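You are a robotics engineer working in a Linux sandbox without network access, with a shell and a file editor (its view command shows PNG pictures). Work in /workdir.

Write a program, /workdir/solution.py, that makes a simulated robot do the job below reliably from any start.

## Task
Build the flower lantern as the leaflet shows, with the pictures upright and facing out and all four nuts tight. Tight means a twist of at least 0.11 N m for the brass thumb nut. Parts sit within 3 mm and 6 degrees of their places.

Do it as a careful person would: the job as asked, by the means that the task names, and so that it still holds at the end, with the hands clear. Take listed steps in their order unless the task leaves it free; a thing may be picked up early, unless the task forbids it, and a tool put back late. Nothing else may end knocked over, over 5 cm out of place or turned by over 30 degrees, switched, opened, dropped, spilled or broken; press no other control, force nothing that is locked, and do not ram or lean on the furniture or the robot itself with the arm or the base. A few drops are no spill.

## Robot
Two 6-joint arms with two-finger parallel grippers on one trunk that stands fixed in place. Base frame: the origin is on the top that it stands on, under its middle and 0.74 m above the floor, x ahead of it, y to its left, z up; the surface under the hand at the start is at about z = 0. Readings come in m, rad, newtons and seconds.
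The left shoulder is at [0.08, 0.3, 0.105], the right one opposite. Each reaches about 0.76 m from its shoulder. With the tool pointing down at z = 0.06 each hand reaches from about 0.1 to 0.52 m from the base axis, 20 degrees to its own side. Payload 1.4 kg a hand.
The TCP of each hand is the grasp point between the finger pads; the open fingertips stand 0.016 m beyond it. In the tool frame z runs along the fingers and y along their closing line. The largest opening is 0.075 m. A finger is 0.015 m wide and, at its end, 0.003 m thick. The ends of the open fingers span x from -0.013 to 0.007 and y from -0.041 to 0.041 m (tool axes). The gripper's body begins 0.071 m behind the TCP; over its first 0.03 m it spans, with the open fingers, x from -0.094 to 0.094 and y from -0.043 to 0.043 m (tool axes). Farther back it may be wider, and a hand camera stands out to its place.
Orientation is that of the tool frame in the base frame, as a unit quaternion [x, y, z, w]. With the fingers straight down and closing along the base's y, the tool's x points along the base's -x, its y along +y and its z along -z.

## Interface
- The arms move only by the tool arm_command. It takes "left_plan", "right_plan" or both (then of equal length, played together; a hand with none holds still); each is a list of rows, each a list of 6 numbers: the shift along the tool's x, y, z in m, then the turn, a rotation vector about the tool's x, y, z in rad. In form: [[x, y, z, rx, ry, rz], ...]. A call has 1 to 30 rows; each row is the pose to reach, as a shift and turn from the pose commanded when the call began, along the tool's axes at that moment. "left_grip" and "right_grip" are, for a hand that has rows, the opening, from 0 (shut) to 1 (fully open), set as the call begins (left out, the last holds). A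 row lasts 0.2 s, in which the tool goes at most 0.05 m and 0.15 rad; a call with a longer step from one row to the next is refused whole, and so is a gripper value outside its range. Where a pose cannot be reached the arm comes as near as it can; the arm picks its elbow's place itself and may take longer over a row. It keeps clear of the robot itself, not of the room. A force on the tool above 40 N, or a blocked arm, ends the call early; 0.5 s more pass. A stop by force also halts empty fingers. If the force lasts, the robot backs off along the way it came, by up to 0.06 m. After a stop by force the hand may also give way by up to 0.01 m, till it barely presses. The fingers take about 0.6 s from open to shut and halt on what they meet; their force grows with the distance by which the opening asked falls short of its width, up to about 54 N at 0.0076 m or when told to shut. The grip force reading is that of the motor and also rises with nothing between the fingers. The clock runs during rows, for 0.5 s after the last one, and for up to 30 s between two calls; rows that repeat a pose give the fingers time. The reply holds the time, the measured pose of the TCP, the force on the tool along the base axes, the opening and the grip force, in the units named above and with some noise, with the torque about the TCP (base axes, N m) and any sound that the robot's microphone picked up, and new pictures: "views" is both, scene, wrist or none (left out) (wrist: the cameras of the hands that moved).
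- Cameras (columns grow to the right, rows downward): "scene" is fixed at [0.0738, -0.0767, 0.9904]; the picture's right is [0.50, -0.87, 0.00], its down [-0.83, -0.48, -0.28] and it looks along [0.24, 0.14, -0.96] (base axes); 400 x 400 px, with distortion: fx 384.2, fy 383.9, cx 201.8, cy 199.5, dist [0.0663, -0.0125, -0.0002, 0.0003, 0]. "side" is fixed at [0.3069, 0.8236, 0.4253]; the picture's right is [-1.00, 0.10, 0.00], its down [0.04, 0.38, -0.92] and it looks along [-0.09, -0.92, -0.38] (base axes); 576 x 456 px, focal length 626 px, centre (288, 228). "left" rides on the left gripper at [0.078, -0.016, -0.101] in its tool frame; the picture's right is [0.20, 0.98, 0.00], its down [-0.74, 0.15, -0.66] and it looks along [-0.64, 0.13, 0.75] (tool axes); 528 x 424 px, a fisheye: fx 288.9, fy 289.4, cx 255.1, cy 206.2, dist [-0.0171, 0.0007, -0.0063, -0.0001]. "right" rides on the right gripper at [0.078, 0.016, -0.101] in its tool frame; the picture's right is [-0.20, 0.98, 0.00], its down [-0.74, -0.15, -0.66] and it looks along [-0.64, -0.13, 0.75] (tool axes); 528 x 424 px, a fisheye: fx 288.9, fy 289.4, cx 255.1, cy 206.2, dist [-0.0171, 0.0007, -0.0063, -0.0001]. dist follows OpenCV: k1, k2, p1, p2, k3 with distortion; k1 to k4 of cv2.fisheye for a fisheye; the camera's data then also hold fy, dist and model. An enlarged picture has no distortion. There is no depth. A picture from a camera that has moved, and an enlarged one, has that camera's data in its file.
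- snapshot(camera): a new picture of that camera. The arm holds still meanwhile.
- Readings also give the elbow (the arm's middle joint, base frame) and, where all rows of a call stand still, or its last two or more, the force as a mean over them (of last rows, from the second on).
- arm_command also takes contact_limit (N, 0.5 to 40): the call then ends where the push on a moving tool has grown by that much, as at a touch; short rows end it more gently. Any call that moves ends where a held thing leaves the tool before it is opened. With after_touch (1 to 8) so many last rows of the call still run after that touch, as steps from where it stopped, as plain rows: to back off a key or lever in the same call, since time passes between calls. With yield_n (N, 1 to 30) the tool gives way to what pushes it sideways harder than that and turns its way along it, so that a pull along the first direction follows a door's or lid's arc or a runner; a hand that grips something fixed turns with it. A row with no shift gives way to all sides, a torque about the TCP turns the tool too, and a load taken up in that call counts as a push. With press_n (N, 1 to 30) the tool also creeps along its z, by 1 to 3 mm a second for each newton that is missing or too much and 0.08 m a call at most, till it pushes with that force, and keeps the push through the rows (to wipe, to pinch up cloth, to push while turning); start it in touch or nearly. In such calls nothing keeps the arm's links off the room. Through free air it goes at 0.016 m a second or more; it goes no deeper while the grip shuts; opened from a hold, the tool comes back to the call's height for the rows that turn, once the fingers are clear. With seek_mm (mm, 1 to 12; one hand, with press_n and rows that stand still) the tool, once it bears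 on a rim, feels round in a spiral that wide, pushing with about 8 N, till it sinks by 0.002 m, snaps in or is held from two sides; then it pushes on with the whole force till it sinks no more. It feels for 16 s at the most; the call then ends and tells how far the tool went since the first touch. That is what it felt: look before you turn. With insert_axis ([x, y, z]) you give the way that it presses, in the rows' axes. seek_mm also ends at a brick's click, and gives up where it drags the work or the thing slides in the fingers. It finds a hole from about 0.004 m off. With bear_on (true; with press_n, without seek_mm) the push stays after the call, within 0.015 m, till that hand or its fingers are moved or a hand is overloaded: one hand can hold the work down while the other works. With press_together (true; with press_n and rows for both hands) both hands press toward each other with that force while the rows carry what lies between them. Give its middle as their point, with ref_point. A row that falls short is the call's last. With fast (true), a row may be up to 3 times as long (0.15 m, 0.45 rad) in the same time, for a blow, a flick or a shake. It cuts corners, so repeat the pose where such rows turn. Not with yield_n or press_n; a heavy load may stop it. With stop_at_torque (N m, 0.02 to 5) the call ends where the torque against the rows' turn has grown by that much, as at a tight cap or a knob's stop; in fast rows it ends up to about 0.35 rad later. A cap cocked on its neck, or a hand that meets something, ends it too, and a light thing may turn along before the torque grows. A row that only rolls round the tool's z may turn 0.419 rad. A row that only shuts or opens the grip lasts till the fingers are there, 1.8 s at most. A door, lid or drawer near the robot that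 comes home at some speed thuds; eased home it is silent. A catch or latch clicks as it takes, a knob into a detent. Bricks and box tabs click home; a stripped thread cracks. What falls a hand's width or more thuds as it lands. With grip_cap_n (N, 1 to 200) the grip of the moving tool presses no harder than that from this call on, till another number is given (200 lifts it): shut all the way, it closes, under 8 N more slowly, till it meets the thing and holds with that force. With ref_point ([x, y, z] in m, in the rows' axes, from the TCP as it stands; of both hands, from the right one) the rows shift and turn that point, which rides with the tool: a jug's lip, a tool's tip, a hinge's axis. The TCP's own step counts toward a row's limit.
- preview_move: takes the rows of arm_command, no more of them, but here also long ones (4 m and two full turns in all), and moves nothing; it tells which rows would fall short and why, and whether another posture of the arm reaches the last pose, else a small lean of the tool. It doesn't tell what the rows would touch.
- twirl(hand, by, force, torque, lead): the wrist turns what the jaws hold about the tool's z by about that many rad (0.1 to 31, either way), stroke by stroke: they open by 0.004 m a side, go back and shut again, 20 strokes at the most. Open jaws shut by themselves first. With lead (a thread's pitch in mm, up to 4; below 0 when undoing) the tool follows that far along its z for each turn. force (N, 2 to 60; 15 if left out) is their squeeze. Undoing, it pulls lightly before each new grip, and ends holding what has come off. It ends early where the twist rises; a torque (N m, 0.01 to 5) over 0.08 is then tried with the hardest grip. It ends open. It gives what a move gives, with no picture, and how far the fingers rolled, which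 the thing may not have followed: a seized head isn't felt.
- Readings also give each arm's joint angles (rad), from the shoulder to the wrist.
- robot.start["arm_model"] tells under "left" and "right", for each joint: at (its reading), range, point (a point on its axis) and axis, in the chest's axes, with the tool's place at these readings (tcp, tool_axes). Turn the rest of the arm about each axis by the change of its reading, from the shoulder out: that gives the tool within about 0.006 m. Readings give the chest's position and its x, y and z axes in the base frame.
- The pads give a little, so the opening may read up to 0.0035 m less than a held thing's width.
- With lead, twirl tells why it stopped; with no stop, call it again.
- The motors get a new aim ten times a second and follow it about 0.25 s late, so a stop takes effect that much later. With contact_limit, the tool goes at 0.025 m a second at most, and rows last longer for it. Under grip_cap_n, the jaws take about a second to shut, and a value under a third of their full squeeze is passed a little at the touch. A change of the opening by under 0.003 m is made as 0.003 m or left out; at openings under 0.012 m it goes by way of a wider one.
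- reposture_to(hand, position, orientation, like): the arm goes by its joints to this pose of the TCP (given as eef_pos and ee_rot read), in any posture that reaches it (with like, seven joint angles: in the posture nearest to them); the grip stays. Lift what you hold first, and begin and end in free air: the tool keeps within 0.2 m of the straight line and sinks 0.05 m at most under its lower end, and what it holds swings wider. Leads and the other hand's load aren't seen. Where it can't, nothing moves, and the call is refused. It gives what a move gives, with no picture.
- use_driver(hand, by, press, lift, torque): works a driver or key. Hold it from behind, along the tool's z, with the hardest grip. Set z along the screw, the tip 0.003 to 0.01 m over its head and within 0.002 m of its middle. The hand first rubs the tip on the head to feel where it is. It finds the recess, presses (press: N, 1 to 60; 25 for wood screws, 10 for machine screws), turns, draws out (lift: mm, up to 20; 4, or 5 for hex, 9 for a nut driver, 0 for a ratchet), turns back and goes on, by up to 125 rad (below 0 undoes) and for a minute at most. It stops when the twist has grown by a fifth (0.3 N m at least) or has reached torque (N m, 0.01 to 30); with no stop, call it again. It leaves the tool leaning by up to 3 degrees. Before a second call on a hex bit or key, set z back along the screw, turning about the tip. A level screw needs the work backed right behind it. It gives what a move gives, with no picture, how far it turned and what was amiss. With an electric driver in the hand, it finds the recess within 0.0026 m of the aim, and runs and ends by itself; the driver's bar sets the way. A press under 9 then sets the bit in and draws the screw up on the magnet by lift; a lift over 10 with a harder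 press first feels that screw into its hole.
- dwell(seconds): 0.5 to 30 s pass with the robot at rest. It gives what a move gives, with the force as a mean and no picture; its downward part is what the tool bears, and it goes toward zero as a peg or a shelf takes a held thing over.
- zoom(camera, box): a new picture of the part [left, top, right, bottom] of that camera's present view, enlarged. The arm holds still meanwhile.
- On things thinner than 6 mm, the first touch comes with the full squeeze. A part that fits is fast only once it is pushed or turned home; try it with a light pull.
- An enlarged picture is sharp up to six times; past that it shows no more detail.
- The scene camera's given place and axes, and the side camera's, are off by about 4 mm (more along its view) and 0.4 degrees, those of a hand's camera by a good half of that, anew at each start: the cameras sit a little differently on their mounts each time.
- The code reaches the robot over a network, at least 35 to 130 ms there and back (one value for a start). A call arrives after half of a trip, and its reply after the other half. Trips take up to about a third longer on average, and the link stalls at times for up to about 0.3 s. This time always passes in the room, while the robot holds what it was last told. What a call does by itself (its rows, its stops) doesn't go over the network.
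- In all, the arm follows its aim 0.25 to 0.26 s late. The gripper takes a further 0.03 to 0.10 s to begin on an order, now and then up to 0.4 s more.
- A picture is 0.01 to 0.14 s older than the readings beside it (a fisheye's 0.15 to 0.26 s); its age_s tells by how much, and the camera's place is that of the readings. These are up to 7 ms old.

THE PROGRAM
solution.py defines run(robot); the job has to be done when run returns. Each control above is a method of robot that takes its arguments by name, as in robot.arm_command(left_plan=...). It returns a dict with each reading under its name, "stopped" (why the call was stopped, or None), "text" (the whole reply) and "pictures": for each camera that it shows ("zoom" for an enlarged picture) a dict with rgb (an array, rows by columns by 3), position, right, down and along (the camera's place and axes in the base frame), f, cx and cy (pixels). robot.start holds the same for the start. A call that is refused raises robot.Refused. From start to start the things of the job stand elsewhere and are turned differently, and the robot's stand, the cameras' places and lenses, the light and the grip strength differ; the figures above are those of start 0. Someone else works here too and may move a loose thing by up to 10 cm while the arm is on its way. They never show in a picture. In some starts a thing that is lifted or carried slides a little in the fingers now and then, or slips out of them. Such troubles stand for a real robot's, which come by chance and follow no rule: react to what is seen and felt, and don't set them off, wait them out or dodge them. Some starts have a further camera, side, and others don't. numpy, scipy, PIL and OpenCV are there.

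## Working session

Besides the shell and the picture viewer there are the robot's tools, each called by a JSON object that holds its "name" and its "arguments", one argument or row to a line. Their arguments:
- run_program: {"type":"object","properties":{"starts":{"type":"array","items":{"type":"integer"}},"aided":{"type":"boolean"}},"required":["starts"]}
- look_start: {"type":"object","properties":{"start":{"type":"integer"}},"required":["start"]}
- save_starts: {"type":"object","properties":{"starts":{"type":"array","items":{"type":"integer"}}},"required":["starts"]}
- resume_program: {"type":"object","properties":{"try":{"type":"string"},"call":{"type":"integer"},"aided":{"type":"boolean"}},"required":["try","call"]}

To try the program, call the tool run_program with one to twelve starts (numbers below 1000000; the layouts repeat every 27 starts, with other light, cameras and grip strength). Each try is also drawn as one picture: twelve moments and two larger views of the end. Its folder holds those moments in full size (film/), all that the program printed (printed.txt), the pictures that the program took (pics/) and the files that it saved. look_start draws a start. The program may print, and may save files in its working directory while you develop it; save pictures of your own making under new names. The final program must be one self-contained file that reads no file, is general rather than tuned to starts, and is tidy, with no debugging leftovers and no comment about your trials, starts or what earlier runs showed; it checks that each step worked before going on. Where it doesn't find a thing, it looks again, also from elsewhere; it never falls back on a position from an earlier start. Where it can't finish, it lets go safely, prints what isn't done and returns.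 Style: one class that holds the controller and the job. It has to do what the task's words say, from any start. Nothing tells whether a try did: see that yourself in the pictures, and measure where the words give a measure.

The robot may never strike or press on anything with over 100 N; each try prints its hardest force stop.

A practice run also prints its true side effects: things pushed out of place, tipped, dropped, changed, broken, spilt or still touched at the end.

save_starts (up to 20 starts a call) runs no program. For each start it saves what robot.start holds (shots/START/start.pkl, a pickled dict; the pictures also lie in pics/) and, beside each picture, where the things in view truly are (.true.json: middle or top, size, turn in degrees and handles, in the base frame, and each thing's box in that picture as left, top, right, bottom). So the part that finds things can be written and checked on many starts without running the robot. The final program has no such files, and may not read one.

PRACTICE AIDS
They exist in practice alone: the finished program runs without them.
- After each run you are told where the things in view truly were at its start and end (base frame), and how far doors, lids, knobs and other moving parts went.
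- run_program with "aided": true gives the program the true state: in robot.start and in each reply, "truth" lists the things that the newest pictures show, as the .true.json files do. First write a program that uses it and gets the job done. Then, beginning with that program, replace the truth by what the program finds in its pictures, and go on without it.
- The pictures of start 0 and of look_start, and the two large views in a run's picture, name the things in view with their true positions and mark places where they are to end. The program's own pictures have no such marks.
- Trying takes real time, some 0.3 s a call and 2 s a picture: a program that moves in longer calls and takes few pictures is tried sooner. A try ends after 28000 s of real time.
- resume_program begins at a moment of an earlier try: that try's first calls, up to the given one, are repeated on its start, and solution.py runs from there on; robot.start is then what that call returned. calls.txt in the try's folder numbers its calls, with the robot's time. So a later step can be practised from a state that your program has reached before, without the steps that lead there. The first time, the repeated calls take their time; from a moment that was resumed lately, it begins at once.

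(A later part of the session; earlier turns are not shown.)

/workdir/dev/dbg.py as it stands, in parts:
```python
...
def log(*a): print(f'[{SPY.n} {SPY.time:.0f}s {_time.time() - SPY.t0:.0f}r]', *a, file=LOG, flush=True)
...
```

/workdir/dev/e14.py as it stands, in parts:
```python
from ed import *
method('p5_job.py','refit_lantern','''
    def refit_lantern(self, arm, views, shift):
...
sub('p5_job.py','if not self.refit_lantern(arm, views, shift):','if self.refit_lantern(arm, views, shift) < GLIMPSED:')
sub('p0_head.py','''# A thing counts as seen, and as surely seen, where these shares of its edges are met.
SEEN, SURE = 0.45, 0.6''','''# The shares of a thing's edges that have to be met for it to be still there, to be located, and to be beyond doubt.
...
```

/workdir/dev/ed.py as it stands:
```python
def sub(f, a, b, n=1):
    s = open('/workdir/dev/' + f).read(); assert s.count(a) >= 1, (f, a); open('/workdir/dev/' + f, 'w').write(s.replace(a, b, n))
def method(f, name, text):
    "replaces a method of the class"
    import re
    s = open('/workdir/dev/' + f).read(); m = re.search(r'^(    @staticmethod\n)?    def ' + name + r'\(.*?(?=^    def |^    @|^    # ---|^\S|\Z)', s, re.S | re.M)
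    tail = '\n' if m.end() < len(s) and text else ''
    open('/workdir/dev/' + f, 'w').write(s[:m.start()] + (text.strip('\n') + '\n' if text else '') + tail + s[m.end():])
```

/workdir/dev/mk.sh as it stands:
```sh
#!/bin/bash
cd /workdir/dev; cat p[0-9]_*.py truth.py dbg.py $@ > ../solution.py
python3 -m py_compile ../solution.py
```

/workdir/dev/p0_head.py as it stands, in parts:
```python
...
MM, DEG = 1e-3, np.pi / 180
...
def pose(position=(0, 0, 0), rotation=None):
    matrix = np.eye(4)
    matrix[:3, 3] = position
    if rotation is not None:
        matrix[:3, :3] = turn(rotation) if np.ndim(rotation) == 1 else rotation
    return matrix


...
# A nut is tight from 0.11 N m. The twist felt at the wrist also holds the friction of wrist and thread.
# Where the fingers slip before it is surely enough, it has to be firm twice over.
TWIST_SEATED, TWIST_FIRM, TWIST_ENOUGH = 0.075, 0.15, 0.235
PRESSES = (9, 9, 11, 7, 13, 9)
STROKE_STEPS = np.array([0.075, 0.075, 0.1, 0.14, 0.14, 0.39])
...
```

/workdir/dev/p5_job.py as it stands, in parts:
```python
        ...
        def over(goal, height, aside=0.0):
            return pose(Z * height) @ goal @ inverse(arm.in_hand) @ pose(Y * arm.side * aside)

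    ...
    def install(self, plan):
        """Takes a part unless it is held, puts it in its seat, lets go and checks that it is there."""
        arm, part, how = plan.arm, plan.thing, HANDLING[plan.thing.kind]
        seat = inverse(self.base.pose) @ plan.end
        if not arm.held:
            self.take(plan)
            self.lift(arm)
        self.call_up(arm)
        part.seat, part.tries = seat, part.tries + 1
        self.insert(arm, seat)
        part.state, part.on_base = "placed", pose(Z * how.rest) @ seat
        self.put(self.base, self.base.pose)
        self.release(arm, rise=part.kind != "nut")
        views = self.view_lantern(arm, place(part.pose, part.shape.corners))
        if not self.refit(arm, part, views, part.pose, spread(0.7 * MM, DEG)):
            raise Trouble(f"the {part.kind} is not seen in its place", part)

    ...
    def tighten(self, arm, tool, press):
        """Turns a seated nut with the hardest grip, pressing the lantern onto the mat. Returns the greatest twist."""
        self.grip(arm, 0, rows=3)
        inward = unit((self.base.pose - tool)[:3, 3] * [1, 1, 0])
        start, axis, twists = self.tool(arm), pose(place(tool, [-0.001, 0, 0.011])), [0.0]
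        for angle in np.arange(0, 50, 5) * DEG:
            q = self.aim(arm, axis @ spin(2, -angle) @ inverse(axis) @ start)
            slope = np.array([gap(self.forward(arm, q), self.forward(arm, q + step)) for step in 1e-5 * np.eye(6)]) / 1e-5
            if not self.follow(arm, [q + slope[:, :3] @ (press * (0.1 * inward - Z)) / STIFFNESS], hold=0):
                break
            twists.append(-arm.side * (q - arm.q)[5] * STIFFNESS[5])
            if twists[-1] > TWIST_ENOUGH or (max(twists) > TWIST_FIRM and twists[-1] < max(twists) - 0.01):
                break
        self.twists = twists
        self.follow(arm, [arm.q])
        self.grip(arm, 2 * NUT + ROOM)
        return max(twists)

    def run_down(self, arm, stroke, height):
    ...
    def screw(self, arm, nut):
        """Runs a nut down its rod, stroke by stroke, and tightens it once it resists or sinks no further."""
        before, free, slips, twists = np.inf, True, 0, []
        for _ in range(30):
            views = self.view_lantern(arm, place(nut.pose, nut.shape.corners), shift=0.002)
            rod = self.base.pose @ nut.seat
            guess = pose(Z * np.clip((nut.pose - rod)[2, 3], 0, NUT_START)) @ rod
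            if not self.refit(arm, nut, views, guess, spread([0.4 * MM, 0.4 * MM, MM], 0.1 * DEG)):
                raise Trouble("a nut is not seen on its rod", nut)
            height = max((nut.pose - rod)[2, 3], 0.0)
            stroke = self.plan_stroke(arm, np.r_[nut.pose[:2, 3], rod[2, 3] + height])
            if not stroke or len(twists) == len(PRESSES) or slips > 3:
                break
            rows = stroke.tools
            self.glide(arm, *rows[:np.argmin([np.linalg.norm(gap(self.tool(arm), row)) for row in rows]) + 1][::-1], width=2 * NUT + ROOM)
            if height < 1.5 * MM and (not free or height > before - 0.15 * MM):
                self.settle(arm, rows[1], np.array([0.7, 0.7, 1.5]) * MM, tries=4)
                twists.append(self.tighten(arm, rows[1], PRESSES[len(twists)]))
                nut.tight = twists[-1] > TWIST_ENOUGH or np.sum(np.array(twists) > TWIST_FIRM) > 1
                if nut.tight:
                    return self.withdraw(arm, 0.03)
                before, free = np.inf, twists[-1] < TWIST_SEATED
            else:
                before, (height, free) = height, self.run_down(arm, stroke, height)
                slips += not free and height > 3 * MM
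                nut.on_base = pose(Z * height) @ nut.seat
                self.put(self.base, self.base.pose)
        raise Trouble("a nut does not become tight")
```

```bash
cd /workdir/dev; cat p7_top.py; cat xh.py; cat x9.py; grep -n "tighten" mock.py
```

```text
    # ------------------------------------------------------------------ the job

    def fasten(self, nut):
        """Screws a nut tight, with the hand that is at work if that does it about as well as the other."""
        axis = (self.base.pose @ nut.seat)[:3, 3] + Z * NUT_START
        strokes = [stroke for arm in self.arms.values() if (stroke := self.plan_stroke(arm, axis))]
        if not strokes:
            raise Trouble("a nut cannot be turned where it is")
        stroke = max(strokes, key=lambda stroke: stroke.pace * (1.5 if stroke.arm is self.working else 1))
        arm, tool = stroke.arm, stroke.tools[len(stroke.tools) // 2]
        self.call_up(arm)
        if np.linalg.norm((self.tool(arm) - tool)[:3, 3]) > 0.02:
            self.travel(arm, self.above(arm, tool, 0.02), HANDLING["nut"].gape)
        self.screw(arm, nut)

    def put_back(self, arm):
        """Sets the held thing down where it was taken from."""
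        thing = arm.held
        self.call_up(arm)
        self.set_down(arm, thing.home)
        thing.state = "lost"

    def advance(self, kind):
        """Takes the next step toward having all parts of a kind in the lantern."""
        if self.lost("base"):
            raise Trouble("the lantern's base is not found")
        for arm in self.arms.values():
            if arm.held:
                plan = arm.held.seat is not None and arm.held.tries < 3 and self.plan_seating_held(arm)
                return self.install(plan) if plan else self.put_back(arm)
        for nut in self.placed("nut"):
            if not nut.tight:
                return self.fasten(nut)
        for part in sorted(self.loose(kind), key=lambda thing: thing.pose[0, 3]):
            if kind in TIPPING and tilt_of(part.pose) > 30 * DEG:
                plan = self.plan_tipping(part)
                if plan:
                    return self.set_aside(plan)
                continue
            plan = self.plan_seating(part)
            awkward = not plan or plan.cost > (AWKWARD.get(kind, 9) if self.placed("panel") else 9)
            if not self.steered and (awkward or kind == "nut" and self.overreach(self.base.pose[:3, 3]) > 0.025):
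                steering = self.plan_steering(part)
                if steering:
                    self.steered = True
                    return self.steer(steering)
            if plan:
                self.steered = False
                return self.install(plan)
        for part in self.loose(kind) * (kind != "panel"):
            if tilt_of(part.pose) < 30 * DEG and (plan := self.plan_relay(part)):
                return self.set_aside(plan)
        raise Trouble(f"no {kind} can be brought to its place", *self.loose(kind)[-1:])

    def undone(self):
        """The kinds of parts that are not all in place yet, or not tight, in the leaflet's order."""
        return [kind for kind in HANDLING
                if sum(kind != "nut" or part.tight for part in self.placed(kind)) < COUNTS[kind]]

    def make_safe(self, lost):
        """After a failed step: lets go of what has not been lifted, takes the hand clear, and notes what is lost."""
        arm = self.working
        if arm and arm.held and not (arm.held.state == "held" and self.holds(arm)):
            thing = arm.held
            thing.pose = self.held_pose(arm) if thing.state == "held" else thing.pose
            (self.base if thing.state == "placed" else thing).state = "lost"
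            self.release(arm, rise=False)
        elif arm and not arm.held and arm.width < 2 * NUT:
            self.grip(arm, 2 * NUT + ROOM)
        if lost:
            lost.state = "lost"
        for candle in self.placed("candle") if self.lost("base") and len(self.placed("panel")) < 3 else []:
            candle.state = "lost"
        if arm:
            arm.shunned.append(arm.goal)
            self.rise(arm)

    def build(self):
        """Goes through the leaflet's steps; after one that fails, it goes on from what is then seen."""
        self.find_mat()
        attempts = collections.Counter()
        while self.undone():
            stage = sum(1 + part.tight for part in self.placed())
            attempts[stage] += 1
            for arm in self.arms.values():
                arm.shunned *= attempts[stage] > 1
            if attempts[stage] > ATTEMPTS:
                raise Trouble("the same step keeps failing")
            try:
                if self.lost():
                    self.survey()
                for kind in self.undone()[:1]:
                    self.advance(kind)
            except self.failures as failure:
                print("Trying again:", failure)
                self.make_safe(getattr(failure, "lost", None))

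    def clear_away(self):
        """Puts back whatever is held and takes both hands away."""
        for arm in sorted(self.arms.values(), key=lambda arm: arm is not self.working):
            try:
                if arm.held:
                    self.put_back(arm)
                self.park(arm)
            except self.failures:
                if arm.held:
                    self.release(arm, rise=False)
                self.rise(arm)

    def run(self):
        try:
            self.build()
        except self.failures as failure:
            print("Giving up:", failure)
        self.clear_away()
        print("Not done: " + ", ".join(self.undone()) if self.undone() else "The lantern is built.")


def run(robot):
    LanternBuilder(robot).run()
def before_method(name, before):
    old = getattr(LanternBuilder, name)
    def new(self, *a, **k):
        before(self, *a, **k); return old(self, *a, **k)
    setattr(LanternBuilder, name, new)
def _lean(G): return round(np.arctan2(-G[2, 0], -G[2, 2]) / DEG)
for _n in ('install', 'steer', 'set_aside'):
    before_method(_n, lambda B, p, _n=_n: log('==', _n.upper(), p.thing.kind, p.arm.name, *(('at', p.start[:3, 3] * 1e3, 'lean', _lean(p.grasp)) if hasattr(p, 'start') else ('held',)), 'cost', round(p.cost, 1), *((f'turn {wrap(yaw_of(p.bases[-1]) - yaw_of(B.base.pose)) / DEG:.0f}', (p.bases[-1] - B.base.pose)[:2, 3] * 1e3) if _n == 'steer' else ())))
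wrap_method('take', lambda B, r, p: log('TOOK', p.thing.kind, 'opening', p.arm.opening, mmdeg(gap(inverse(p.grasp), p.arm.in_hand))))
wrap_method('enter', lambda B, r, arm, *a: log('   lag', round(r * 1e3, 1), 'F', arm.force))
wrap_method('sight', lambda B, g, arm, seat: log('   REL', arm.held.kind, mmdeg(gap(g, B.held_pose(arm))), 'F', arm.force))
wrap_method('tighten', lambda B, r, *a: log('   TWIST', round(r, 3), np.array(B.twists) * 100))
wrap_method('install', lambda B, r, p: log('   SEATED', p.thing.kind, mmdeg(gap(p.thing.seat, p.thing.on_base))))
wrap_method('steer', lambda B, r, p: log('   STEERED', mmdeg(gap(p.bases[-1], B.base.pose))))
def _refit(B, r, arm, thing, *a):
    if thing.kind == 'nut' and thing.state == 'placed': log('   nut', r, mmdeg(gap(thing.seat, thing.on_base))[:22])
wrap_method('refit', _refit)
def vs_truth(thing, at):
    h = dict(base=.135, post=POST_H, panel=PANEL_H, frame=.008, nut=NUT_H, candle=.061, roof=ROOF_H)[thing.kind]
    c = place(at, Z * h / 2); ts = [t for t in getattr(SPY, 'truth', []) if t['name'].endswith(thing.kind)]
    if not ts: return ''
    t = min(ts, key=lambda t: np.linalg.norm(t['centre'] - c)); return f"T{np.round((c - t['centre']) * 1e3, 1)} tilt {tilt_of(at) / DEG:.1f}/{t['tilt']}"
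wrap_method('refit_held', lambda B, r, arm, views: log('   HELD', mmdeg(gap(B.plan_now, arm.in_hand)), vs_truth(arm.held, B.held_pose(arm))))
def _took(B, r, p): B.plan_now = p.arm.in_hand; log('   GRIPPED', vs_truth(p.thing, B.held_pose(p.arm)))
wrap_method('take', _took)
wrap_method('settle', lambda B, r, *a, **k: r or log('   not settled'))
def true(B, *names, low=.0):
    seen = {}
    for cam in ('scene', 'side'):
        if cam in CAMS or cam == 'scene':
            try: seen.update({(t['name'], tuple(t['centre'])): t for t in B.robot.snapshot(camera=cam).get('truth', [])})
            except Exception: pass
    for t in seen.values():
        if any(t['name'].endswith(n) for n in names) and t['centre'][2] > low: log('      TRUE', t['name'], t['centre'], t['yaw'], t['tilt'])
CAMS = ('side',)
KINDS = ('candle', 'post', 'panel', 'frame', 'nut', 'roof')
def _ms(B, t):
    import sys; t = sys.exc_info()[1]
    log('TROUBLE', t, ' '.join(f'{f.name}:{f.lineno}' for f in _tb.extract_tb(t.__traceback__)[1:] if f.name != 'new'))
before_method('make_safe', _ms)
def _desc(t): return f"{t.kind}{np.round(t.pose[:3, 3] * 1e3).astype(int)}t{tilt_of(t.pose) / DEG:.0f} {vs_truth(t, t.pose @ (spin(0, -3 * DEG) if t.kind == 'panel' else np.eye(4)))}"
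wrap_method('adopt', lambda B, r, t: log('FOUND', _desc(t)))
wrap_method('explore', lambda B, r: log('explored', B.working.name, len(B.views)))
wrap_method('survey', lambda B, r: (log('SURVEYED lost:', [t.kind for t in B.lost()]), save_state(B)))
wrap_method('advance', lambda B, r, k: save_state(B))
wrap_method('make_safe', lambda B, r, k: save_state(B))
wrap_method('relocate', lambda B, r, t, views, *a: t.state == 'loose' and log('RELOCATED', r, _desc(t)))
def job(B, first=None):
    try:
        if first: B.find_mat = first
        B.run(); log('END', B.undone()); print(round(SPY.time), 's')
    except Exception as e:
        log('CRASH', repr(e), ' '.join(f'{f.name}:{f.lineno}' for f in _tb.extract_tb(e.__traceback__)[1:] if f.name != 'new')); save_state(B); print('CRASH', repr(e), SPY.time)
    finally: flush()

def _swing(old=LanternBuilder.swing):
    def new(B, arm, tools, width):
        t = SPY.time; r = old(B, arm, tools, width)
        log('   swing', 'shut' if width < .02 else 'open', len(tools), f'{SPY.time - t:.1f}s twist {r:.3f} open {arm.opening * 1e3:.1f}', 'dq', (B.joints(arm, arm.command) - arm.q) * 1e3, 'off', (B.tool(arm) - tools[-1])[:3, 3] * 1e3, 'q', arm.q)
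        return r
    LanternBuilder.swing = new
_swing()
def run(robot):
    global VERBOSE
    VERBOSE = 2
    job(begin(robot))
32:    take,tighten=B.take,B.tighten
34:    B.take=take2; B.tighten=lambda *a: tighten(*a)*0+.22
```

```bash
cd /workdir/runs; for d in 035_* 036_*; do echo "## $d"; grep -h "TWIST" $d/log.txt | cut -c1-170; done; ls 036_start181; cat 036_start181/printed.txt | tail -30
```

```text
## 035_start165
[459 561s 1298r]    TWIST 0.238 [  0.     2.23  19.91  23.77]
[543 693s 1580r]    TWIST 0.251 [  0.     1.97  21.55  21.82  22.95  25.1 ]
[635 830s 1875r]    TWIST 0.188 [  0.     0.18   8.37   8.45   3.52   0.85  11.9   13.18  17.18  17.95  18.83]
[647 843s 1911r]    TWIST 0.277 [ 0.   -0.7  15.83 21.59 22.84 27.71]
[742 982s 2209r]    TWIST 0.284 [  0.     0.47   1.76   2.44  12.9   17.32  20.43  21.1   23.34  28.37]
## 035_start166
[510 669s 1579r]    TWIST 0.225 [ 0.   -0.61 13.21 16.05 16.66 22.48 16.87]
[525 684s 1619r]    TWIST 0.271 [  0.     1.48  12.97  13.36   8.49   9.59  20.69  27.08]
[597 816s 1913r]    TWIST 0.272 [ 0.   -0.38 11.5   8.73  9.24 16.6  21.16 21.66 27.2 ]
[675 947s 2183r]    TWIST 0.21 [  0.     1.06  14.02  17.83  20.96  18.79]
[689 962s 2221r]    TWIST 0.246 [ 0.   -0.43  5.3   8.86 16.68 21.56 24.61]
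[782 1106s 2535r]    TWIST 0.265 [ 0.   -0.31 14.73  9.88  7.42  6.96 16.55 20.47 22.36 23.26 26.54]
## 035_start167
## 035_start169
[455 550s 1355r]    TWIST 0.246 [ 0.   -0.39 12.62 15.32 17.5  19.22 19.55 24.63]
[552 712s 1694r]    TWIST 0.251 [  0.     0.02  12.39  13.83  14.76  18.85  21.73  21.74  25.08]
[654 856s 2000r]    TWIST 0.258 [  0.     1.38  12.32  16.69  17.25  20.24  20.19  21.47  25.84]
[744 985s 2287r]    TWIST 0.182 [ 0.   -0.65  9.04 12.23 10.96  9.29  1.97 -0.21  0.42 13.94 18.15]
[758 1000s 2334r]    TWIST 0.252 [ 0.   -0.55 14.67 20.61 21.39 22.88 25.16]
## 035_start171
## 035_start173
[776 989s 2358r]    TWIST 0.249 [ 0.   -0.2   8.06  7.85 14.67 20.57 20.73 21.93 24.9 ]
[858 1123s 2645r]    TWIST 0.221 [ 0.   -1.08  4.41  7.18 13.71 16.7  19.2  22.14 20.81]
[870 1137s 2681r]    TWIST 0.237 [  0.     0.39   5.39   5.9   17.1   23.7 ]
[962 1279s 2973r]    TWIST 0.211 [ 0.   -0.6  11.18 14.3  16.36 16.61 21.01 21.07 20.13 18.02]
[1011 1343s 3079r]    TWIST 0.248 [  0.     0.61   4.98   2.66  10.35  21.83  24.85]
[1134 1521s 3490r]    TWIST 0.234 [ 0.   -1.13  3.44  0.19 11.36 14.73 14.73 16.64 19.81 22.83 23.37]
[1144 1533s 3524r]    TWIST 0.261 [  0.     2.73  22.46  26.13]
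## 035_start174
[448 563s 1293r]    TWIST 0.156 [  0.     0.94  11.5   15.64  15.48  15.29   9.75]
[461 576s 1326r]    TWIST 0.225 [  0.     0.75  14.97  19.28  22.46  20.98]
[542 709s 1630r]    TWIST 0.19 [ 0.   -0.37  6.97  1.88  8.87 13.33 17.46 19.02 17.63]
[556 723s 1670r]    TWIST 0.249 [ 0.   -0.52  1.23  4.02 13.78 19.78 22.97 24.92]
[629 865s 1975r]    TWIST 0.254 [ 0.   -1.06  4.86  1.62 11.19 16.35 19.16 18.69 20.89 25.41]
[704 990s 2249r]    TWIST 0.191 [  0.     0.01  11.    12.9    7.24   3.77   0.41   1.38  13.87  15.58  19.08]
[721 1008s 2301r]    TWIST 0.207 [ 0.   -1.03 16.95 18.28 20.71 20.52 19.75 18.47]
## 035_start178
[451 548s 1288r]    TWIST 0.261 [ 0.   -0.04  7.69  6.18  2.81 10.98 19.06 18.89 19.71 23.07 26.13]
[536 690s 1567r]    TWIST 0.199 [ 0.   -0.15 14.7  19.93 19.92 18.02]
[548 702s 1604r]    TWIST 0.269 [ 0.   -0.33 18.78 20.54 23.39 26.91]
[622 824s 1876r]    TWIST 0.192 [ 0.   -0.31  9.04  5.32  1.07 -1.51  2.93 13.8  13.46 19.1  19.22]
[634 837s 1912r]    TWIST 0.229 [  0.     3.5   18.95  22.37  22.87  20.24]
[728 977s 2223r]    TWIST 0.254 [ 0.   -3.38  5.73 15.12 15.35 18.64 19.64 20.32 25.41]
## 036_start167
[442 529s 1245r]    TWIST 0.163 [ 0.   -0.31 10.13 11.5  14.09 16.31 14.81]
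[451 539s 1273r]    TWIST 0.179 [ 0.   -0.67 17.87 12.67]
[538 687s 1611r]    TWIST 0.199 [ 0.   -1.79  2.95  0.88  7.46 14.06 15.6  15.87 16.62 19.09 19.9 ]
[551 700s 1647r]    TWIST 0.258 [  0.     0.19   2.6    1.21   9.05  22.    22.61  25.76]
[691 908s 2026r]    TWIST 0.196 [  0.     0.31   6.78  12.06  15.41  19.55  18.56  19.2   19.5   18.61  16.39]
[706 922s 2064r]    TWIST 0.225 [ 0.   -1.46  6.85 17.48 21.89 22.52 21.82 19.16]
[802 1056s 2360r]    TWIST 0.175 [ 0.   -1.25  5.75 10.31  7.34  6.06 -1.26  1.19 12.54 14.13 17.51]
[816 1070s 2404r]    TWIST 0.257 [ 0.   -0.91 14.61 15.74 20.59 20.99 25.71]
## 036_start171
[488 614s 1541r]    TWIST 0.237 [  0.     0.13  14.    19.76  21.96  23.43  23.72]
[576 756s 1828r]    TWIST 0.219 [  0.     1.13  13.67  14.    17.74  19.24  19.42  20.64  21.93  20.86]
[590 771s 1869r]    TWIST 0.273 [ 0.   -0.17  9.44  7.77  2.82  7.21 20.43 27.28]
[687 911s 2191r]    TWIST 0.047 [ 0.   -2.14  2.79  4.72  0.91  3.36  0.23 -1.88 -2.01  0.46 -0.65]
[727 971s 2335r]    TWIST 0.181 [ 0.   -1.69 -0.75  4.28  9.03 13.08 13.15 18.13 14.58]
[737 984s 2368r]    TWIST 0.178 [  0.     0.29  17.77  15.06]
[838 1133s 2778r]    TWIST 0.299 [ 0.   -0.37  9.99 13.19 16.17 15.4  19.93 21.47 23.1  22.85 29.91]
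## 036_start173
[515 679s 1633r]    TWIST 0.277 [  0.     0.21  13.22  15.4   16.77  19.61  22.6   22.63  23.47  27.74]
[598 816s 1931r]    TWIST 0.232 [  0.     0.56   2.56   9.17  13.77  14.45  16.95  20.74  21.43  22.73  23.24]
[608 828s 1965r]    TWIST 0.266 [  0.     0.38  22.61  26.65]
[695 968s 2257r]    TWIST 0.257 [  0.     0.56  13.66  18.05  17.6   22.65  25.69]
[797 1138s 2643r]    TWIST 0.219 [  0.     0.28  11.01  13.05  18.25  20.03  21.94  20.4 ]
[812 1154s 2691r]    TWIST 0.241 [ 0.   -0.09  9.96  7.07  8.06  2.43  9.73 19.2  24.05]
## 036_start179
[485 616s 1457r]    TWIST 0.25 [ 0.   -1.69 17.66 17.76 22.95 25.  ]
[558 751s 1729r]    TWIST 0.216 [  0.     0.9   19.57  21.59  20.36]
[568 762s 1755r]    TWIST 0.258 [  0.     0.49  20.64  25.83]
[663 900s 2045r]    TWIST 0.19 [ 0.   -1.12 12.69 14.28 11.07  4.2   2.42  3.15 14.89 13.66 19.04]
[676 914s 2083r]    TWIST 0.235 [ 0.   -0.06 18.41 20.49 22.61 23.51]
[768 1049s 2381r]    TWIST 0.251 [ 0.   -0.93 16.   17.6  18.59 20.73 22.68 25.14]
## 036_start180
[486 610s 1377r]    TWIST 0.244 [  0.     0.51  16.65  21.08  20.83  24.39]
[602 795s 1724r]    TWIST 0.249 [  0.     1.02  16.99  21.95  24.9 ]
[731 976s 2103r]    TWIST 0.21 [  0.     1.29  17.25  19.27  20.95  19.92]
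[743 988s 2136r]    TWIST 0.264 [ 0.   -0.02 17.   20.76 23.46 26.44]
[844 1133s 2457r]    TWIST 0.258 [ 0.   -0.14  8.54 11.65 14.28 16.49 16.61 19.53 21.47 23.47 25.77]
## 036_start181
[536 656s 1479r]    TWIST 0.205 [ 0.   -0.16  8.01  4.24  7.57  8.19 11.17 13.06 15.61 20.5  18.51]
[548 669s 1512r]    TWIST 0.252 [ 0.   -0.3  16.6  20.05 20.73 25.23]
[637 812s 1811r]    TWIST 0.237 [ 0.   -0.56 13.98 17.42 18.6  21.83 23.74]
[701 912s 2043r]    TWIST 0.1 [  0.     2.21   7.7    5.25  10.04   7.17   6.2    6.42   4.94   7.97   4.43]
[718 929s 2091r]    TWIST 0.105 [  0.     0.38   6.38   4.94   4.24  10.48   9.26   7.03   5.5    7.94   5.62]
[736 947s 2148r]    TWIST 0.081 [ 0.    0.81  7.22  5.73  5.57  5.92  2.64  4.3   8.14  6.6   5.23]
[753 964s 2198r]    TWIST 0.096 [ 0.   -0.71  4.79  7.97  6.24  9.59  6.91  8.18  4.69  4.82  5.93]
[770 981s 2251r]    TWIST 0.09 [ 0.    0.21  4.69  8.    6.55  5.04  4.75  8.97  6.64  6.9   6.67]
[787 998s 2304r]    TWIST 0.093 [ 0.    0.17  7.38  7.17  9.34  6.35  6.33  5.31  7.46  6.22  4.34]
[814 1039s 2397r]    TWIST 0.268 [  0.     0.65   8.93  12.19  16.43  15.57  17.38  20.33  20.42  26.85]
[895 1168s 2756r]    TWIST 0.214 [  0.     0.27  12.56  16.96  18.25  20.48  21.42  20.75  16.04]
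[907 1181s 2797r]    TWIST 0.272 [ 0.   -0.41  1.65  5.63 19.75 27.21]
## 036_start183
[482 643s 1619r]    TWIST 0.226 [  0.     0.68  17.34  18.38  22.62  20.14]
[493 655s 1647r]    TWIST 0.248 [  0.     0.16  15.02  24.8 ]
[568 789s 1933r]    TWIST 0.217 [ 0.   -0.74 13.56 13.28 17.35 18.15 21.08 21.66 19.6 ]
[580 802s 1969r]    TWIST 0.236 [ 0.   -0.13  4.18  4.23 15.32 23.61]
[656 954s 2316r]    TWIST 0.241 [ 0.   -0.68  2.1  11.06 16.48 20.96 24.1 ]
[744 1094s 2668r]    TWIST 0.223 [ 0.   -0.87 11.85  4.92  2.1  -2.18  6.98 12.88 15.99 19.57 22.28]
[758 1109s 2714r]    TWIST 0.237 [ 0.   -0.2   8.69  3.34 -1.7   5.07 18.78 23.72]
## 036_start185
[527 698s 1651r]    TWIST 0.171 [ 0.   -0.24 11.64 15.59 17.12 13.75]
[540 711s 1690r]    TWIST 0.262 [  0.     0.26  14.03  20.58  20.76  26.18]
[622 852s 2002r]    TWIST 0.182 [ 0.   -1.95 11.43  9.49  6.51 -3.   -1.76 11.02 14.76 17.78 18.16]
[636 867s 2043r]    TWIST 0.26 [  0.     0.99  18.9   21.82  23.21  25.95]
[701 987s 2305r]    TWIST 0.171 [ 0.   -2.38  4.48 11.53 13.31 17.06 15.66]
[717 1002s 2357r]    TWIST 0.289 [  0.     0.18  12.59   7.7    4.28   6.28  15.97  20.1   22.42  23.21  28.87]
[795 1131s 2637r]    TWIST 0.18 [ 0.   -1.01 11.63 12.7  17.38 18.03 16.33]
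[811 1147s 2690r]    TWIST 0.231 [ 0.   -0.56 11.03  7.3  -1.16 -1.96  9.17 18.89 18.36 21.35 23.1 ]
calls.txt
dbg
film
film.png
log.txt
pics
printed.txt
solution.py
state158.pkl
state187.pkl
state227.pkl
state256.pkl
state28.pkl
state288.pkl
state32.pkl
state321.pkl
state353.pkl
state388.pkl
state39.pkl
state422.pkl
state451.pkl
state470.pkl
state491.pkl
state549.pkl
state589.pkl
state638.pkl
state661.pkl
state790.pkl
state815.pkl
state836.pkl
state908.pkl
state929.pkl
Trying again: the candle is not where it was
Trying again: a nut does not become tight
The lantern is built.
1213 s
```

```bash
cd /workdir/dev; mkdir -p bak5; cp p[0-9]_*.py xh.py mock.py bak5/; cat > e15.py <<'EOF'
from ed import *
sub('p0_head.py', """# Where the fingers slip before it is surely enough, it has to be firm twice over.
TWIST_SEATED, TWIST_FIRM, TWIST_ENOUGH = 0.075, 0.15, 0.235
""", """# Where something slips before it is surely enough, it has to be firm over so many steps of five degrees.
TWIST_SEATED, TWIST_FIRM, TWIST_ENOUGH, FIRM_STEPS = 0.075, 0.15, 0.235, 8
""")
sub('p5_job.py', "pressing the lantern onto the mat. Returns the greatest twist.", "pressing the lantern onto the mat. Returns the twist at each step.")
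sub('p5_job.py', """        self.twists = twists
""", "")
sub('p5_job.py', """        return max(twists)
""", """        return np.array(twists)
""")
sub('p5_job.py', "before, free, slips, twists = np.inf, True, 0, []", "before, free, slips, presses = np.inf, True, 0, list(PRESSES)")
sub('p5_job.py', "if not stroke or len(twists) == len(PRESSES) or slips > 3:", "if not stroke or not presses or slips > 3:")
sub('p5_job.py', """                twists.append(self.tighten(arm, rows[1], PRESSES[len(twists)]))
                nut.tight = twists[-1] > TWIST_ENOUGH or np.sum(np.array(twists) > TWIST_FIRM) > 1
""", """                twists = self.tighten(arm, rows[1], presses.pop(0))
                nut.firm_steps += np.sum(twists > TWIST_FIRM)
                nut.tight = twists.max() > TWIST_ENOUGH or nut.firm_steps >= FIRM_STEPS and len(presses) < len(PRESSES) - 1
""")
sub('p5_job.py', "before, free = np.inf, twists[-1] < TWIST_SEATED", "before, free = np.inf, twists.max() < (TWIST_FIRM if height > 0.8 * MM else TWIST_SEATED)")
sub('p5_job.py', """        part.state, part.on_base = "placed", pose(Z * how.rest) @ seat
""", """        part.state, part.on_base, part.firm_steps = "placed", pose(Z * how.rest) @ seat, 0
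""")
sub('xh.py', "log('   TWIST', round(r, 3), np.array(B.twists) * 100)", "log('   TWIST', round(r.max(), 3), r * 100)")
sub('mock.py', "tighten(*a)*0+.22", "tighten(*a)*0+.24")
EOF
python3 e15.py; grep -n "tight\b\|firm_steps\|\"placed\"" p[0-9]_*.py | cut -c1-190
```

```text
p0_head.py:405:# A nut is tight from 0.11 N m. The twist felt at the wrist also holds the friction of wrist and thread.
p0_head.py:426:        self.things = [Record(kind=kind, shape=SHAPES[kind], pose=np.eye(4), state="lost", seat=None, tight=False)
p4_plan.py:8:        return [thing for thing in self.things if thing.state == "placed" and kind in (None, thing.kind)]
p5_job.py:98:        if thing.state == "placed":
p5_job.py:314:        part.state, part.on_base, part.firm_steps = "placed", pose(Z * how.rest) @ seat, 0
p5_job.py:379:                nut.firm_steps += np.sum(twists > TWIST_FIRM)
p5_job.py:380:                nut.tight = twists.max() > TWIST_ENOUGH or nut.firm_steps >= FIRM_STEPS and len(presses) < len(PRESSES) - 1
p5_job.py:381:                if nut.tight:
p5_job.py:389:        raise Trouble("a nut does not become tight")
p6_find.py:144:                    thing.state, thing.on_base = "placed", inverse(self.base.pose) @ thing.pose
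p7_top.py:5:        """Screws a nut tight, with the hand that is at work if that does it about as well as the other."""
p7_top.py:33:            if not nut.tight:
p7_top.py:57:        """The kinds of parts that are not all in place yet, or not tight, in the leaflet's order."""
p7_top.py:59:                if sum(kind != "nut" or part.tight for part in self.placed(kind)) < COUNTS[kind]]
p7_top.py:67:            (self.base if thing.state == "placed" else thing).state = "lost"
p7_top.py:84:            stage = sum(1 + part.tight for part in self.placed())
```

```bash
cd /workdir/dev; cat > e16.py <<'EOF'
from ed import *
sub('p5_job.py', """part.state, part.on_base, part.firm_steps = "placed", pose(Z * how.rest) @ seat, 0""", """part.state, part.on_base = "placed", pose(Z * how.rest) @ seat""")
sub('p5_job.py', " and len(presses) < len(PRESSES) - 1", "")
sub('p0_head.py', "seat=None, tight=False)", "seat=None, tight=False, firm_steps=0)")
EOF
python3 e16.py; ./mk.sh xh.py x9.py; timeout 500 env SEED=1 python3 mock.py 1 2>&1 | tail -5; cat p6_find.py
```

```text
 1 494s 272c 85l cpu14 can: r1.5 pos: r0.9 r0.9 r1.0 r1.1 pan: r0.8 Sr8.8/16 r1.2 r2.0 Sr1.5/17 r1.0 fra: r0.8 nut: Sr0.1 r3.9 FAIL AttributeError("'types.SimpleNamespace' object has no attribute 'firm_steps'") advance:1918 fasten:1899 screw:1696

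    # ------------------------------------------------------------------ finding the mat and the parts

    def place_mat(self, views):
        """Puts the mat where green ends along the most of its outline. Returns the share of the outline that is seen."""
        step, best = 0.004, 0.0
        cells = np.stack(np.meshgrid(np.arange(-0.1, 0.9, step), np.arange(-1, 1, step), [MAT_TOP], indexing="ij"), -1)[:, :, 0]
        green = np.max([self.paint(view, self.is_green(view.rgb), cells) for view in views], axis=0)
        offsets = np.moveaxis(np.mgrid[-90:91, -90:91], 0, -1) * step
        for yaw in np.arange(-30, 30.1, 0.5) * DEG:
            outside = (abs(offsets @ turn(Z * yaw)[:2, :2]) - MAT_HALF).max(-1) / 0.012
            kernel = -outside * np.exp(-outside ** 2)
            score = cv2.filter2D(green, -1, kernel / kernel[kernel > 0].sum(), borderType=cv2.BORDER_CONSTANT)
            if score.max() > best:
                best, self.mat = score.max(), pose(cells.reshape(-1, 3)[score.argmax()], Z * yaw)
        return best

    def paint(self, view, mask, points):
        """A mask's values where a view shows some points; zero outside the picture."""
        return self.sample(np.pad(mask.astype(np.float32), 1), self.project(view, points) + 1)

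    def find_mat(self):
        """Clears both hands away and finds the mat, in pictures from before and after that."""
        def picture(camera):
            return self.make_view(camera, self.robot.snapshot(camera=camera)["pictures"][camera])

        fixed, riding = [self.make_view("scene", self.robot.start["pictures"]["scene"])], []
        for arm in self.arms.values():
            self.rise(arm)
            riding.append(picture(arm.name))
            self.follow(arm, [PARKED])
        fixed.append(picture("scene"))
        if self.place_mat(fixed) < 0.4 and self.place_mat(fixed + riding) < 0.25:
            raise Trouble("the mat is not in sight")

    def keep(self, view, green):
        """Keeps a picture for the search, its pixels labelled by the material whose colour is the nearest."""
        r, g, b = np.moveaxis(np.log((view.rgb + 4) / (green + 4)), -1, 0)
        tints = np.dstack([r - g, g - b, (r + g + b) / 20])[:, :, None]
        view.labels = np.argmin(((tints - np.array(list(TINTS.values()), np.float32)) ** 2).sum(-1), -1).astype(np.int8)
        view.open = np.ones(view.labels.shape, bool)
        self.mask(view, view.hand + self.blockers(*self.placed() * (self.base.state == "lost")))
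        self.views.append(view)

    def mask(self, view, blockers):
        """Marks the pixels of a kept picture that some solids account for."""
        pixels = (np.mgrid[:132, :132].T.reshape(-1, 2) + 0.5) * view.size / 132 - 0.5
        covered = self.hidden(view.pose[:3, 3], place(view.pose, self.rays(view, pixels)),
                              [(at, planes, margin + 1.5 * MM) for at, planes, margin in blockers])
        view.open &= cv2.resize(covered.reshape(132, 132).astype(np.uint8), view.size, interpolation=cv2.INTER_NEAREST) == 0

    def votes(self, view, materials, points, among=True):
        """For some points: whether a kept picture shows them in the colour of some materials, and whether at all."""
        coloured = np.isin(view.labels, [list(TINTS).index(material) for material in materials])
        return np.array([self.paint(view, mask & among, points) for mask in (coloured, view.labels >= 0)])

    def candidates(self, kind, signs):
        """The poses at which a kind's shape fits the space that has its colour in the kept pictures, the best first."""
        step, low, high, found = 0.004, TABLE_SPOTS.min(0), TABLE_SPOTS.max(0), []
        cells = place(self.mat, np.moveaxis(np.mgrid[low[0]:high[0]:step, low[1]:high[1]:step, :1], 0, -1)[:, :, 0])
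        cells[..., 2] = self.floor(cells)
        offsets = np.moveaxis(np.mgrid[-24:25, -24:25, :1], 0, -1).reshape(-1, 3) * step
        for sign in signs:
            rests = spin(2, np.arange(0, sign.period, 6) * DEG) @ sign.rest
            scores = np.zeros((len(rests), *cells.shape[:2]))
            for height, material in sign.layers.items():
                hits, seen = sum(self.votes(view, [material], cells + Z * height, view.open) for view in self.views)
                share = (hits - 0.3 * seen) / (seen + 1) / len(sign.layers)
                for rest, score in zip(rests, scores):
                    local = np.c_[place(inverse(rest), offsets + Z * height), np.ones(len(offsets))].T
                    outside = np.min([(planes @ local).max(0) for planes in SHAPES[kind].solids], axis=0).reshape(49, 49)
                    inner, ring = outside < step / 2, (outside > step) & (outside < 3.5 * step)
                    score += cv2.filter2D(share, -1, inner / inner.sum(), borderType=cv2.BORDER_CONSTANT)
                    score -= 0.7 * cv2.filter2D(np.maximum(share, 0), -1, ring / ring.sum(), borderType=cv2.BORDER_CONSTANT)
            best = scores.max(0)
            found += [(best[i, j], pose(cells[i, j], Z * yaw_of(self.mat)) @ rests[scores[:, i, j].argmax()])
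                      for i, j in np.argwhere((best == ndimage.maximum_filter(best, 9)) & (best > sign.least))]
        return [at for _, at in sorted(found, key=lambda entry: -entry[0])]

    def tally(self, thing, view, materials, points):
        """How many of some points of a thing a kept picture shows in the colour of some materials, and how many at all."""
        points = place(thing.pose, points)
        covered = self.hidden(view.pose[:3, 3], points, self.blockers(thing) + view.hand)
        return self.votes(view, materials, points)[:, 0] @ ~covered

    def best_views(self, thing):
        """Up to four kept pictures that show much of a thing in its colour."""
        points, materials = SHAPES[thing.kind].dots, SIGNS[thing.kind][0].layers.values()
        hits, seen = np.array([self.tally(thing, view, materials, points[::len(points) // 200 + 1]) for view in self.views]).T
        sizes = hits * (hits > 0.4 * seen) / [np.linalg.norm((view.pose - thing.pose)[:3, 3]) for view in self.views]
        return [self.views[i] for i in np.argsort(-sizes)[:4] if sizes[i] > 0.25 * sizes.max()]

    def put(self, thing, at):
        """Notes a thing's pose; the lantern's parts ride on its base."""
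        thing.pose = at
        for part in self.placed() if thing is self.base else []:
            part.pose = at @ part.on_base

    def confirm(self, thing, guesses):
        """Whether colours and edges in at least two kept pictures bear out one of some guesses, which lie close together."""
        before = thing.pose
        self.put(thing, guesses[0][1])
        views = self.best_views(thing)
        if len(views) > 1 and self.relocate(thing, views, guesses) and len(self.best_views(thing)) > 1 and all(
                np.linalg.norm((other.pose - thing.pose)[:3, 3]) > 0.015 for other in self.loose(thing.kind)):
            return True
        self.put(thing, before)
        return False

    def holder(self, kind, at):
        """Notes a stand, a peg or the rails, unless they are known."""
        if all(thing.kind != kind or np.linalg.norm((thing.pose - at)[:3, 3]) > 0.03 for thing in self.things):
            self.things.append(Record(kind=kind, shape=SHAPES[kind], pose=at, state="fixed"))

    def face_panel(self, panel):
        """Turns a panel's pose round if its picture is on the other face. Returns whether the kept pictures tell."""
        face, front = self.rng.uniform([-0.03, 0, 0.02], [0.03, 0, 0.085], (300, 3)), 0.0
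        for view in self.views:
            flowers, seen = self.tally(panel, view, ["brass", "red", "blue"], face)
            facing = unit(place(panel.pose, Z * PANEL_H / 2) - view.pose[:3, 3]) @ panel.pose[:3, 1]
            front += (flowers - 0.015 * seen) * np.sign(facing) * (abs(facing) > 0.45)
        return front > 10 or front < -10 and self.relocate(panel, self.best_views(panel), self.guesses("panel", panel.pose @ spin(2, np.pi)))

    def adopt(self, thing):
        """Notes a thing that has been found on the table, with what it stands in or lies on."""
        thing.state, thing.seat = "loose", None
        for view in self.views:
            self.mask(view, [(thing.pose, planes, 0.5 * MM) for planes in thing.shape.solids])
        if thing.kind == "post" and tilt_of(thing.pose) < 30 * DEG:
            self.holder("peg", thing.pose)
        if thing.kind == "frame" and all(other.kind != "rails" for other in self.things):
            rails = [at for at in self.candidates("rails", [RAILS]) if np.linalg.norm((at - thing.pose)[:2, 3]) < 0.12]
            if rails:
                self.holder("rails", rails[0])

    def detect(self, kind):
        """Looks for the lost things of a kind in the kept pictures: where they were being put, and on the table."""
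        if len(self.views) < 2 or not self.lost(kind):
            return
        for thing in self.lost(kind):
            if thing.seat is not None and self.base.state != "lost":
                seated = self.base.pose @ pose(Z * HANDLING[kind].rest) @ thing.seat
                if self.confirm(thing, [(SHAPES[kind], seated, spread([0.5 * MM, 0.5 * MM, 2 * MM], DEG))]):
                    thing.state, thing.on_base = "placed", inverse(self.base.pose) @ thing.pose
        signs = SIGNS[kind][:1 if self.lost("panel") else None]  # an unknown stand looks like a lying post
        places = self.candidates(kind, signs)[:len(self.lost(kind)) + 4]
        if kind == "base" and self.placed():
            last = yaw_of(self.base.pose)
            places = [pose(at[:3, 3], Z * (last + wrap(yaw_of(at) - last, np.pi / 2))) for at in [self.base.pose] + places]
        for at in places:
            for thing in self.lost(kind)[:1]:
                if self.confirm(thing, self.guesses(kind, at)) and (kind != "panel" or self.face_panel(thing)):
                    self.adopt(thing)

    def lost(self, kind=None):
        return [thing for thing in self.things if thing.state == "lost" and kind in (None, thing.kind)]

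    def clutter(self):
        """Points on whatever may stand to the left and right of the mat, where none of the kit's parts is."""
        spots = place(self.mat, SIDE_SPOTS) - Z * MAT_TOP
        return spots[KDTree([thing.pose[:2, 3] for thing in self.things]).query(spots[:, :2])[0] > 0.045 + 0.8 * spots[:, 2]]

    def survey(self):
        """Looks round the table till all lost things are found, first near where they were; the hands stay above them."""
        spots, beyond = place(self.mat, TABLE_SPOTS), np.maximum(abs(TABLE_SPOTS[:, :2]) - MAT_HALF, 0)
        self.views, self.unseen = [], np.exp(-np.linalg.norm(beyond, axis=1) / 0.1) * (spots[:, 0] > 0)
        if self.working:
            self.rise(self.working)
            self.unseen += 10 * np.exp(-(KDTree([thing.pose[:2, 3] for thing in self.lost()]).query(spots[:, :2])[0] / 0.1) ** 2)
        try:
            for _ in range(10):
                if self.lost():
                    self.ceiling = np.r_[self.clutter(), spots + Z * max(thing.shape.corners[:, 2].max() for thing in self.lost())]
                    self.explore()
                    for kind in SIGNS:
                        self.detect(kind)
        finally:
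            self.views, self.ceiling = [], self.clutter()
```

```bash
cd /workdir/dev; sed -n 1,60p mock.py; grep -n "def load_state" -A14 dbg.py; grep -n "tight=" *.py | grep -v "^e[0-9]" | cut -c1-160
```

```text
"ideal robot: checks the planning and the code paths of the whole job"
from off import *
import traceback
class Ideal:
    def __init__(s,B):
        s.B=B; s.t=0; s.n=0; s.cmd={n:a.read.copy() for n,a in B.arms.items()}; s.read=dict(s.cmd); s.open={n:.075 for n in B.arms}; s.width=0; s.looks=0; s.clip=0
    def reply(s):
        r=dict(stopped=None,time_s=s.t,text='')
        for n in s.cmd:
            r.update({n+'_eef_pos':s.read[n][:3,3],n+'_ee_rot':Rotation.from_matrix(s.read[n][:3,:3]).as_quat(),n+'_opening':s.open[n],n+'_contact_force':[0,0,0],n+'_torque':[0,0,0]})
        return r
    def arm_command(s,fast=False,**k):
        s.n+=1
        for n,a in s.B.arms.items():
            rows=k.get(n+'_plan')
            if rows is None: continue
            assert 1<=len(rows)<=30
            P=[np.eye(4)]+[pose(r[:3],r[3:]) for r in rows]
            for p,q in zip(P,P[1:]):
                g=gap(p,q); assert np.linalg.norm(g[:3])<=.05*(3 if fast else 1) and np.linalg.norm(g[3:])<=.15*(3 if fast else 1),g
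            s.cmd[n]=s.cmd[n]@P[-1]; q=B.joints(a,s.cmd[n])
            d=q-a.q; q=a.q+np.sign(d)*np.maximum(abs(d)-STICTION*.8,0)
            s.read[n]=B.forward(a,np.clip(q,Q_MIN,Q_MAX)); s.t+=.2*len(rows)+.6
            if n+'_grip' in k: s.open[n]=max(k[n+'_grip']*.075,s.width)
        return s.reply()
def mock(s,seed):
    global B
    B=fake(s); R=B.robot=Ideal(B); rng=np.random.default_rng(seed); B.rng=rng
    for a in B.arms.values(): a.error=rng.normal(size=39)*ERROR_SIZES*.8; a.error[LASH]=-.1*DEG; a.error[PLAY]=0
    def look(arm,*sub): arm.anchors+=1; R.t+=.6; R.looks+=1; return []
    B.look=look; B.fit=lambda thing,views,at,prior,*a,**k: Record(pose=at,share=1.,cov=prior,count=99)
    take,tighten=B.take,B.tighten
    def take2(plan): R.width=HANDLING[plan.thing.kind].width; return take(plan)
    B.take=take2; B.tighten=lambda *a: tighten(*a)*0+.24
    return B,R
if __name__=='__main__':
  seed=int(os.environ.get('SEED',0))
  for s in [int(a) for a in sys.argv[1:]] or LAYOUTS:
    B,R=mock(s,seed*100+s); out=[]; t0=time.process_time()
    for name in ('install','steer','set_aside'):
        def f(plan,old=getattr(B,name),name=name): out.append(dict(install='',steer='S',set_aside='T')[name]+f'{plan.arm.name[0]}{plan.cost:.1f}'+(('/%.0f'%(1e3*(np.linalg.norm(B.obstacles([B.base,*B.placed(),*B.loose('nut')])[:,:2]-plan.bases[-1][:2,3],axis=1).min()-.092))) if name=='steer' and plan.thing.kind!='frame' else '')); return old(plan)
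        setattr(B,name,f)
    try:
        B.unseen=np.ones(len(TABLE_SPOTS)); B.keep=lambda *a:0
        for t in B.things:
            t.seat=None
            if t.kind=='panel': t.pose=level(t.pose); t.shape=SHAPES[list(RACKS)[0]]
        B.things=[t for t in B.things if t.kind!='stand']
        def relocate(thing,views,guesses,blur=0): return True
        B.relocate=relocate
        B.ceiling=B.clutter()
        for a in B.arms.values(): B.rise(a)
        for a in B.arms.values(): B.park(a)
        k=0; last=None
        while B.undone():
            kind=B.undone()[0]
            if kind!=last: out.append(kind[:3]+':'); k=0; last=kind
            B.advance(kind); k+=1; assert k<20
        for a in B.arms.values(): B.park(a)
        out.append('r '+' '.join(str(round(min(np.linalg.norm((n.pose[:3,3]-FOOT*[1,sd,1])[:2]) for sd in (1,-1))*100)) for n in B.placed('nut')))
77:def load_state(robot, path):
78-    global SPY
79-    SPY = Spy(robot); B = LanternBuilder.__new__(LanternBuilder); B.robot = SPY; B.failures = (Trouble, robot.Refused, ValueError); vars(B).update(_pickle.load(open(path, 'rb')))
80-    SPY.n = int(path.split('state')[-1][:-4])
81-    if 'left_eef_pos' in robot.start: B.take_readings(robot.start)
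82-    return B
83-def third_view(B, cam, points):
84-    p = B.robot.start['pictures'].get(cam) or B.robot.snapshot(camera=cam)['pictures'][cam]
85-    return B.zoom(B.make_view(cam, p), points)
p0_head.py:426:        self.things = [Record(kind=kind, shape=SHAPES[kind], pose=np.eye(4), state="lost", seat=None, tight=False, firm_steps=0)
truth.py:15:        out.append(Record(kind=kind, pose=at, shape=SHAPES[kind], state='loose', tight=False))
```

```bash
cd /workdir/dev; sed -i 's/tight=False))/tight=False, firm_steps=0))/' truth.py; sed -i 's/^    SPY.n = int(path.split/    for t in B.things: vars(t).setdefault("firm_steps", 0)\n    SPY.n = int(path.split/' dbg.py; ./mk.sh xh.py x9.py; timeout 500 env SEED=1 python3 mock.py 1 2>&1 | tail -5
```

```text
 1 898s 476c 130l cpu22 can: r1.5 pos: r0.9 r0.9 r1.0 r1.1 pan: r0.8 Sr8.8/16 r1.2 r2.0 Sr1.5/17 r1.0 fra: r0.8 nut: Sr0.1 r3.9 r2.6 Sr0.1 r4.0 Sr0.1 r2.4 roo: r0.6 r 37 37 28 28
```

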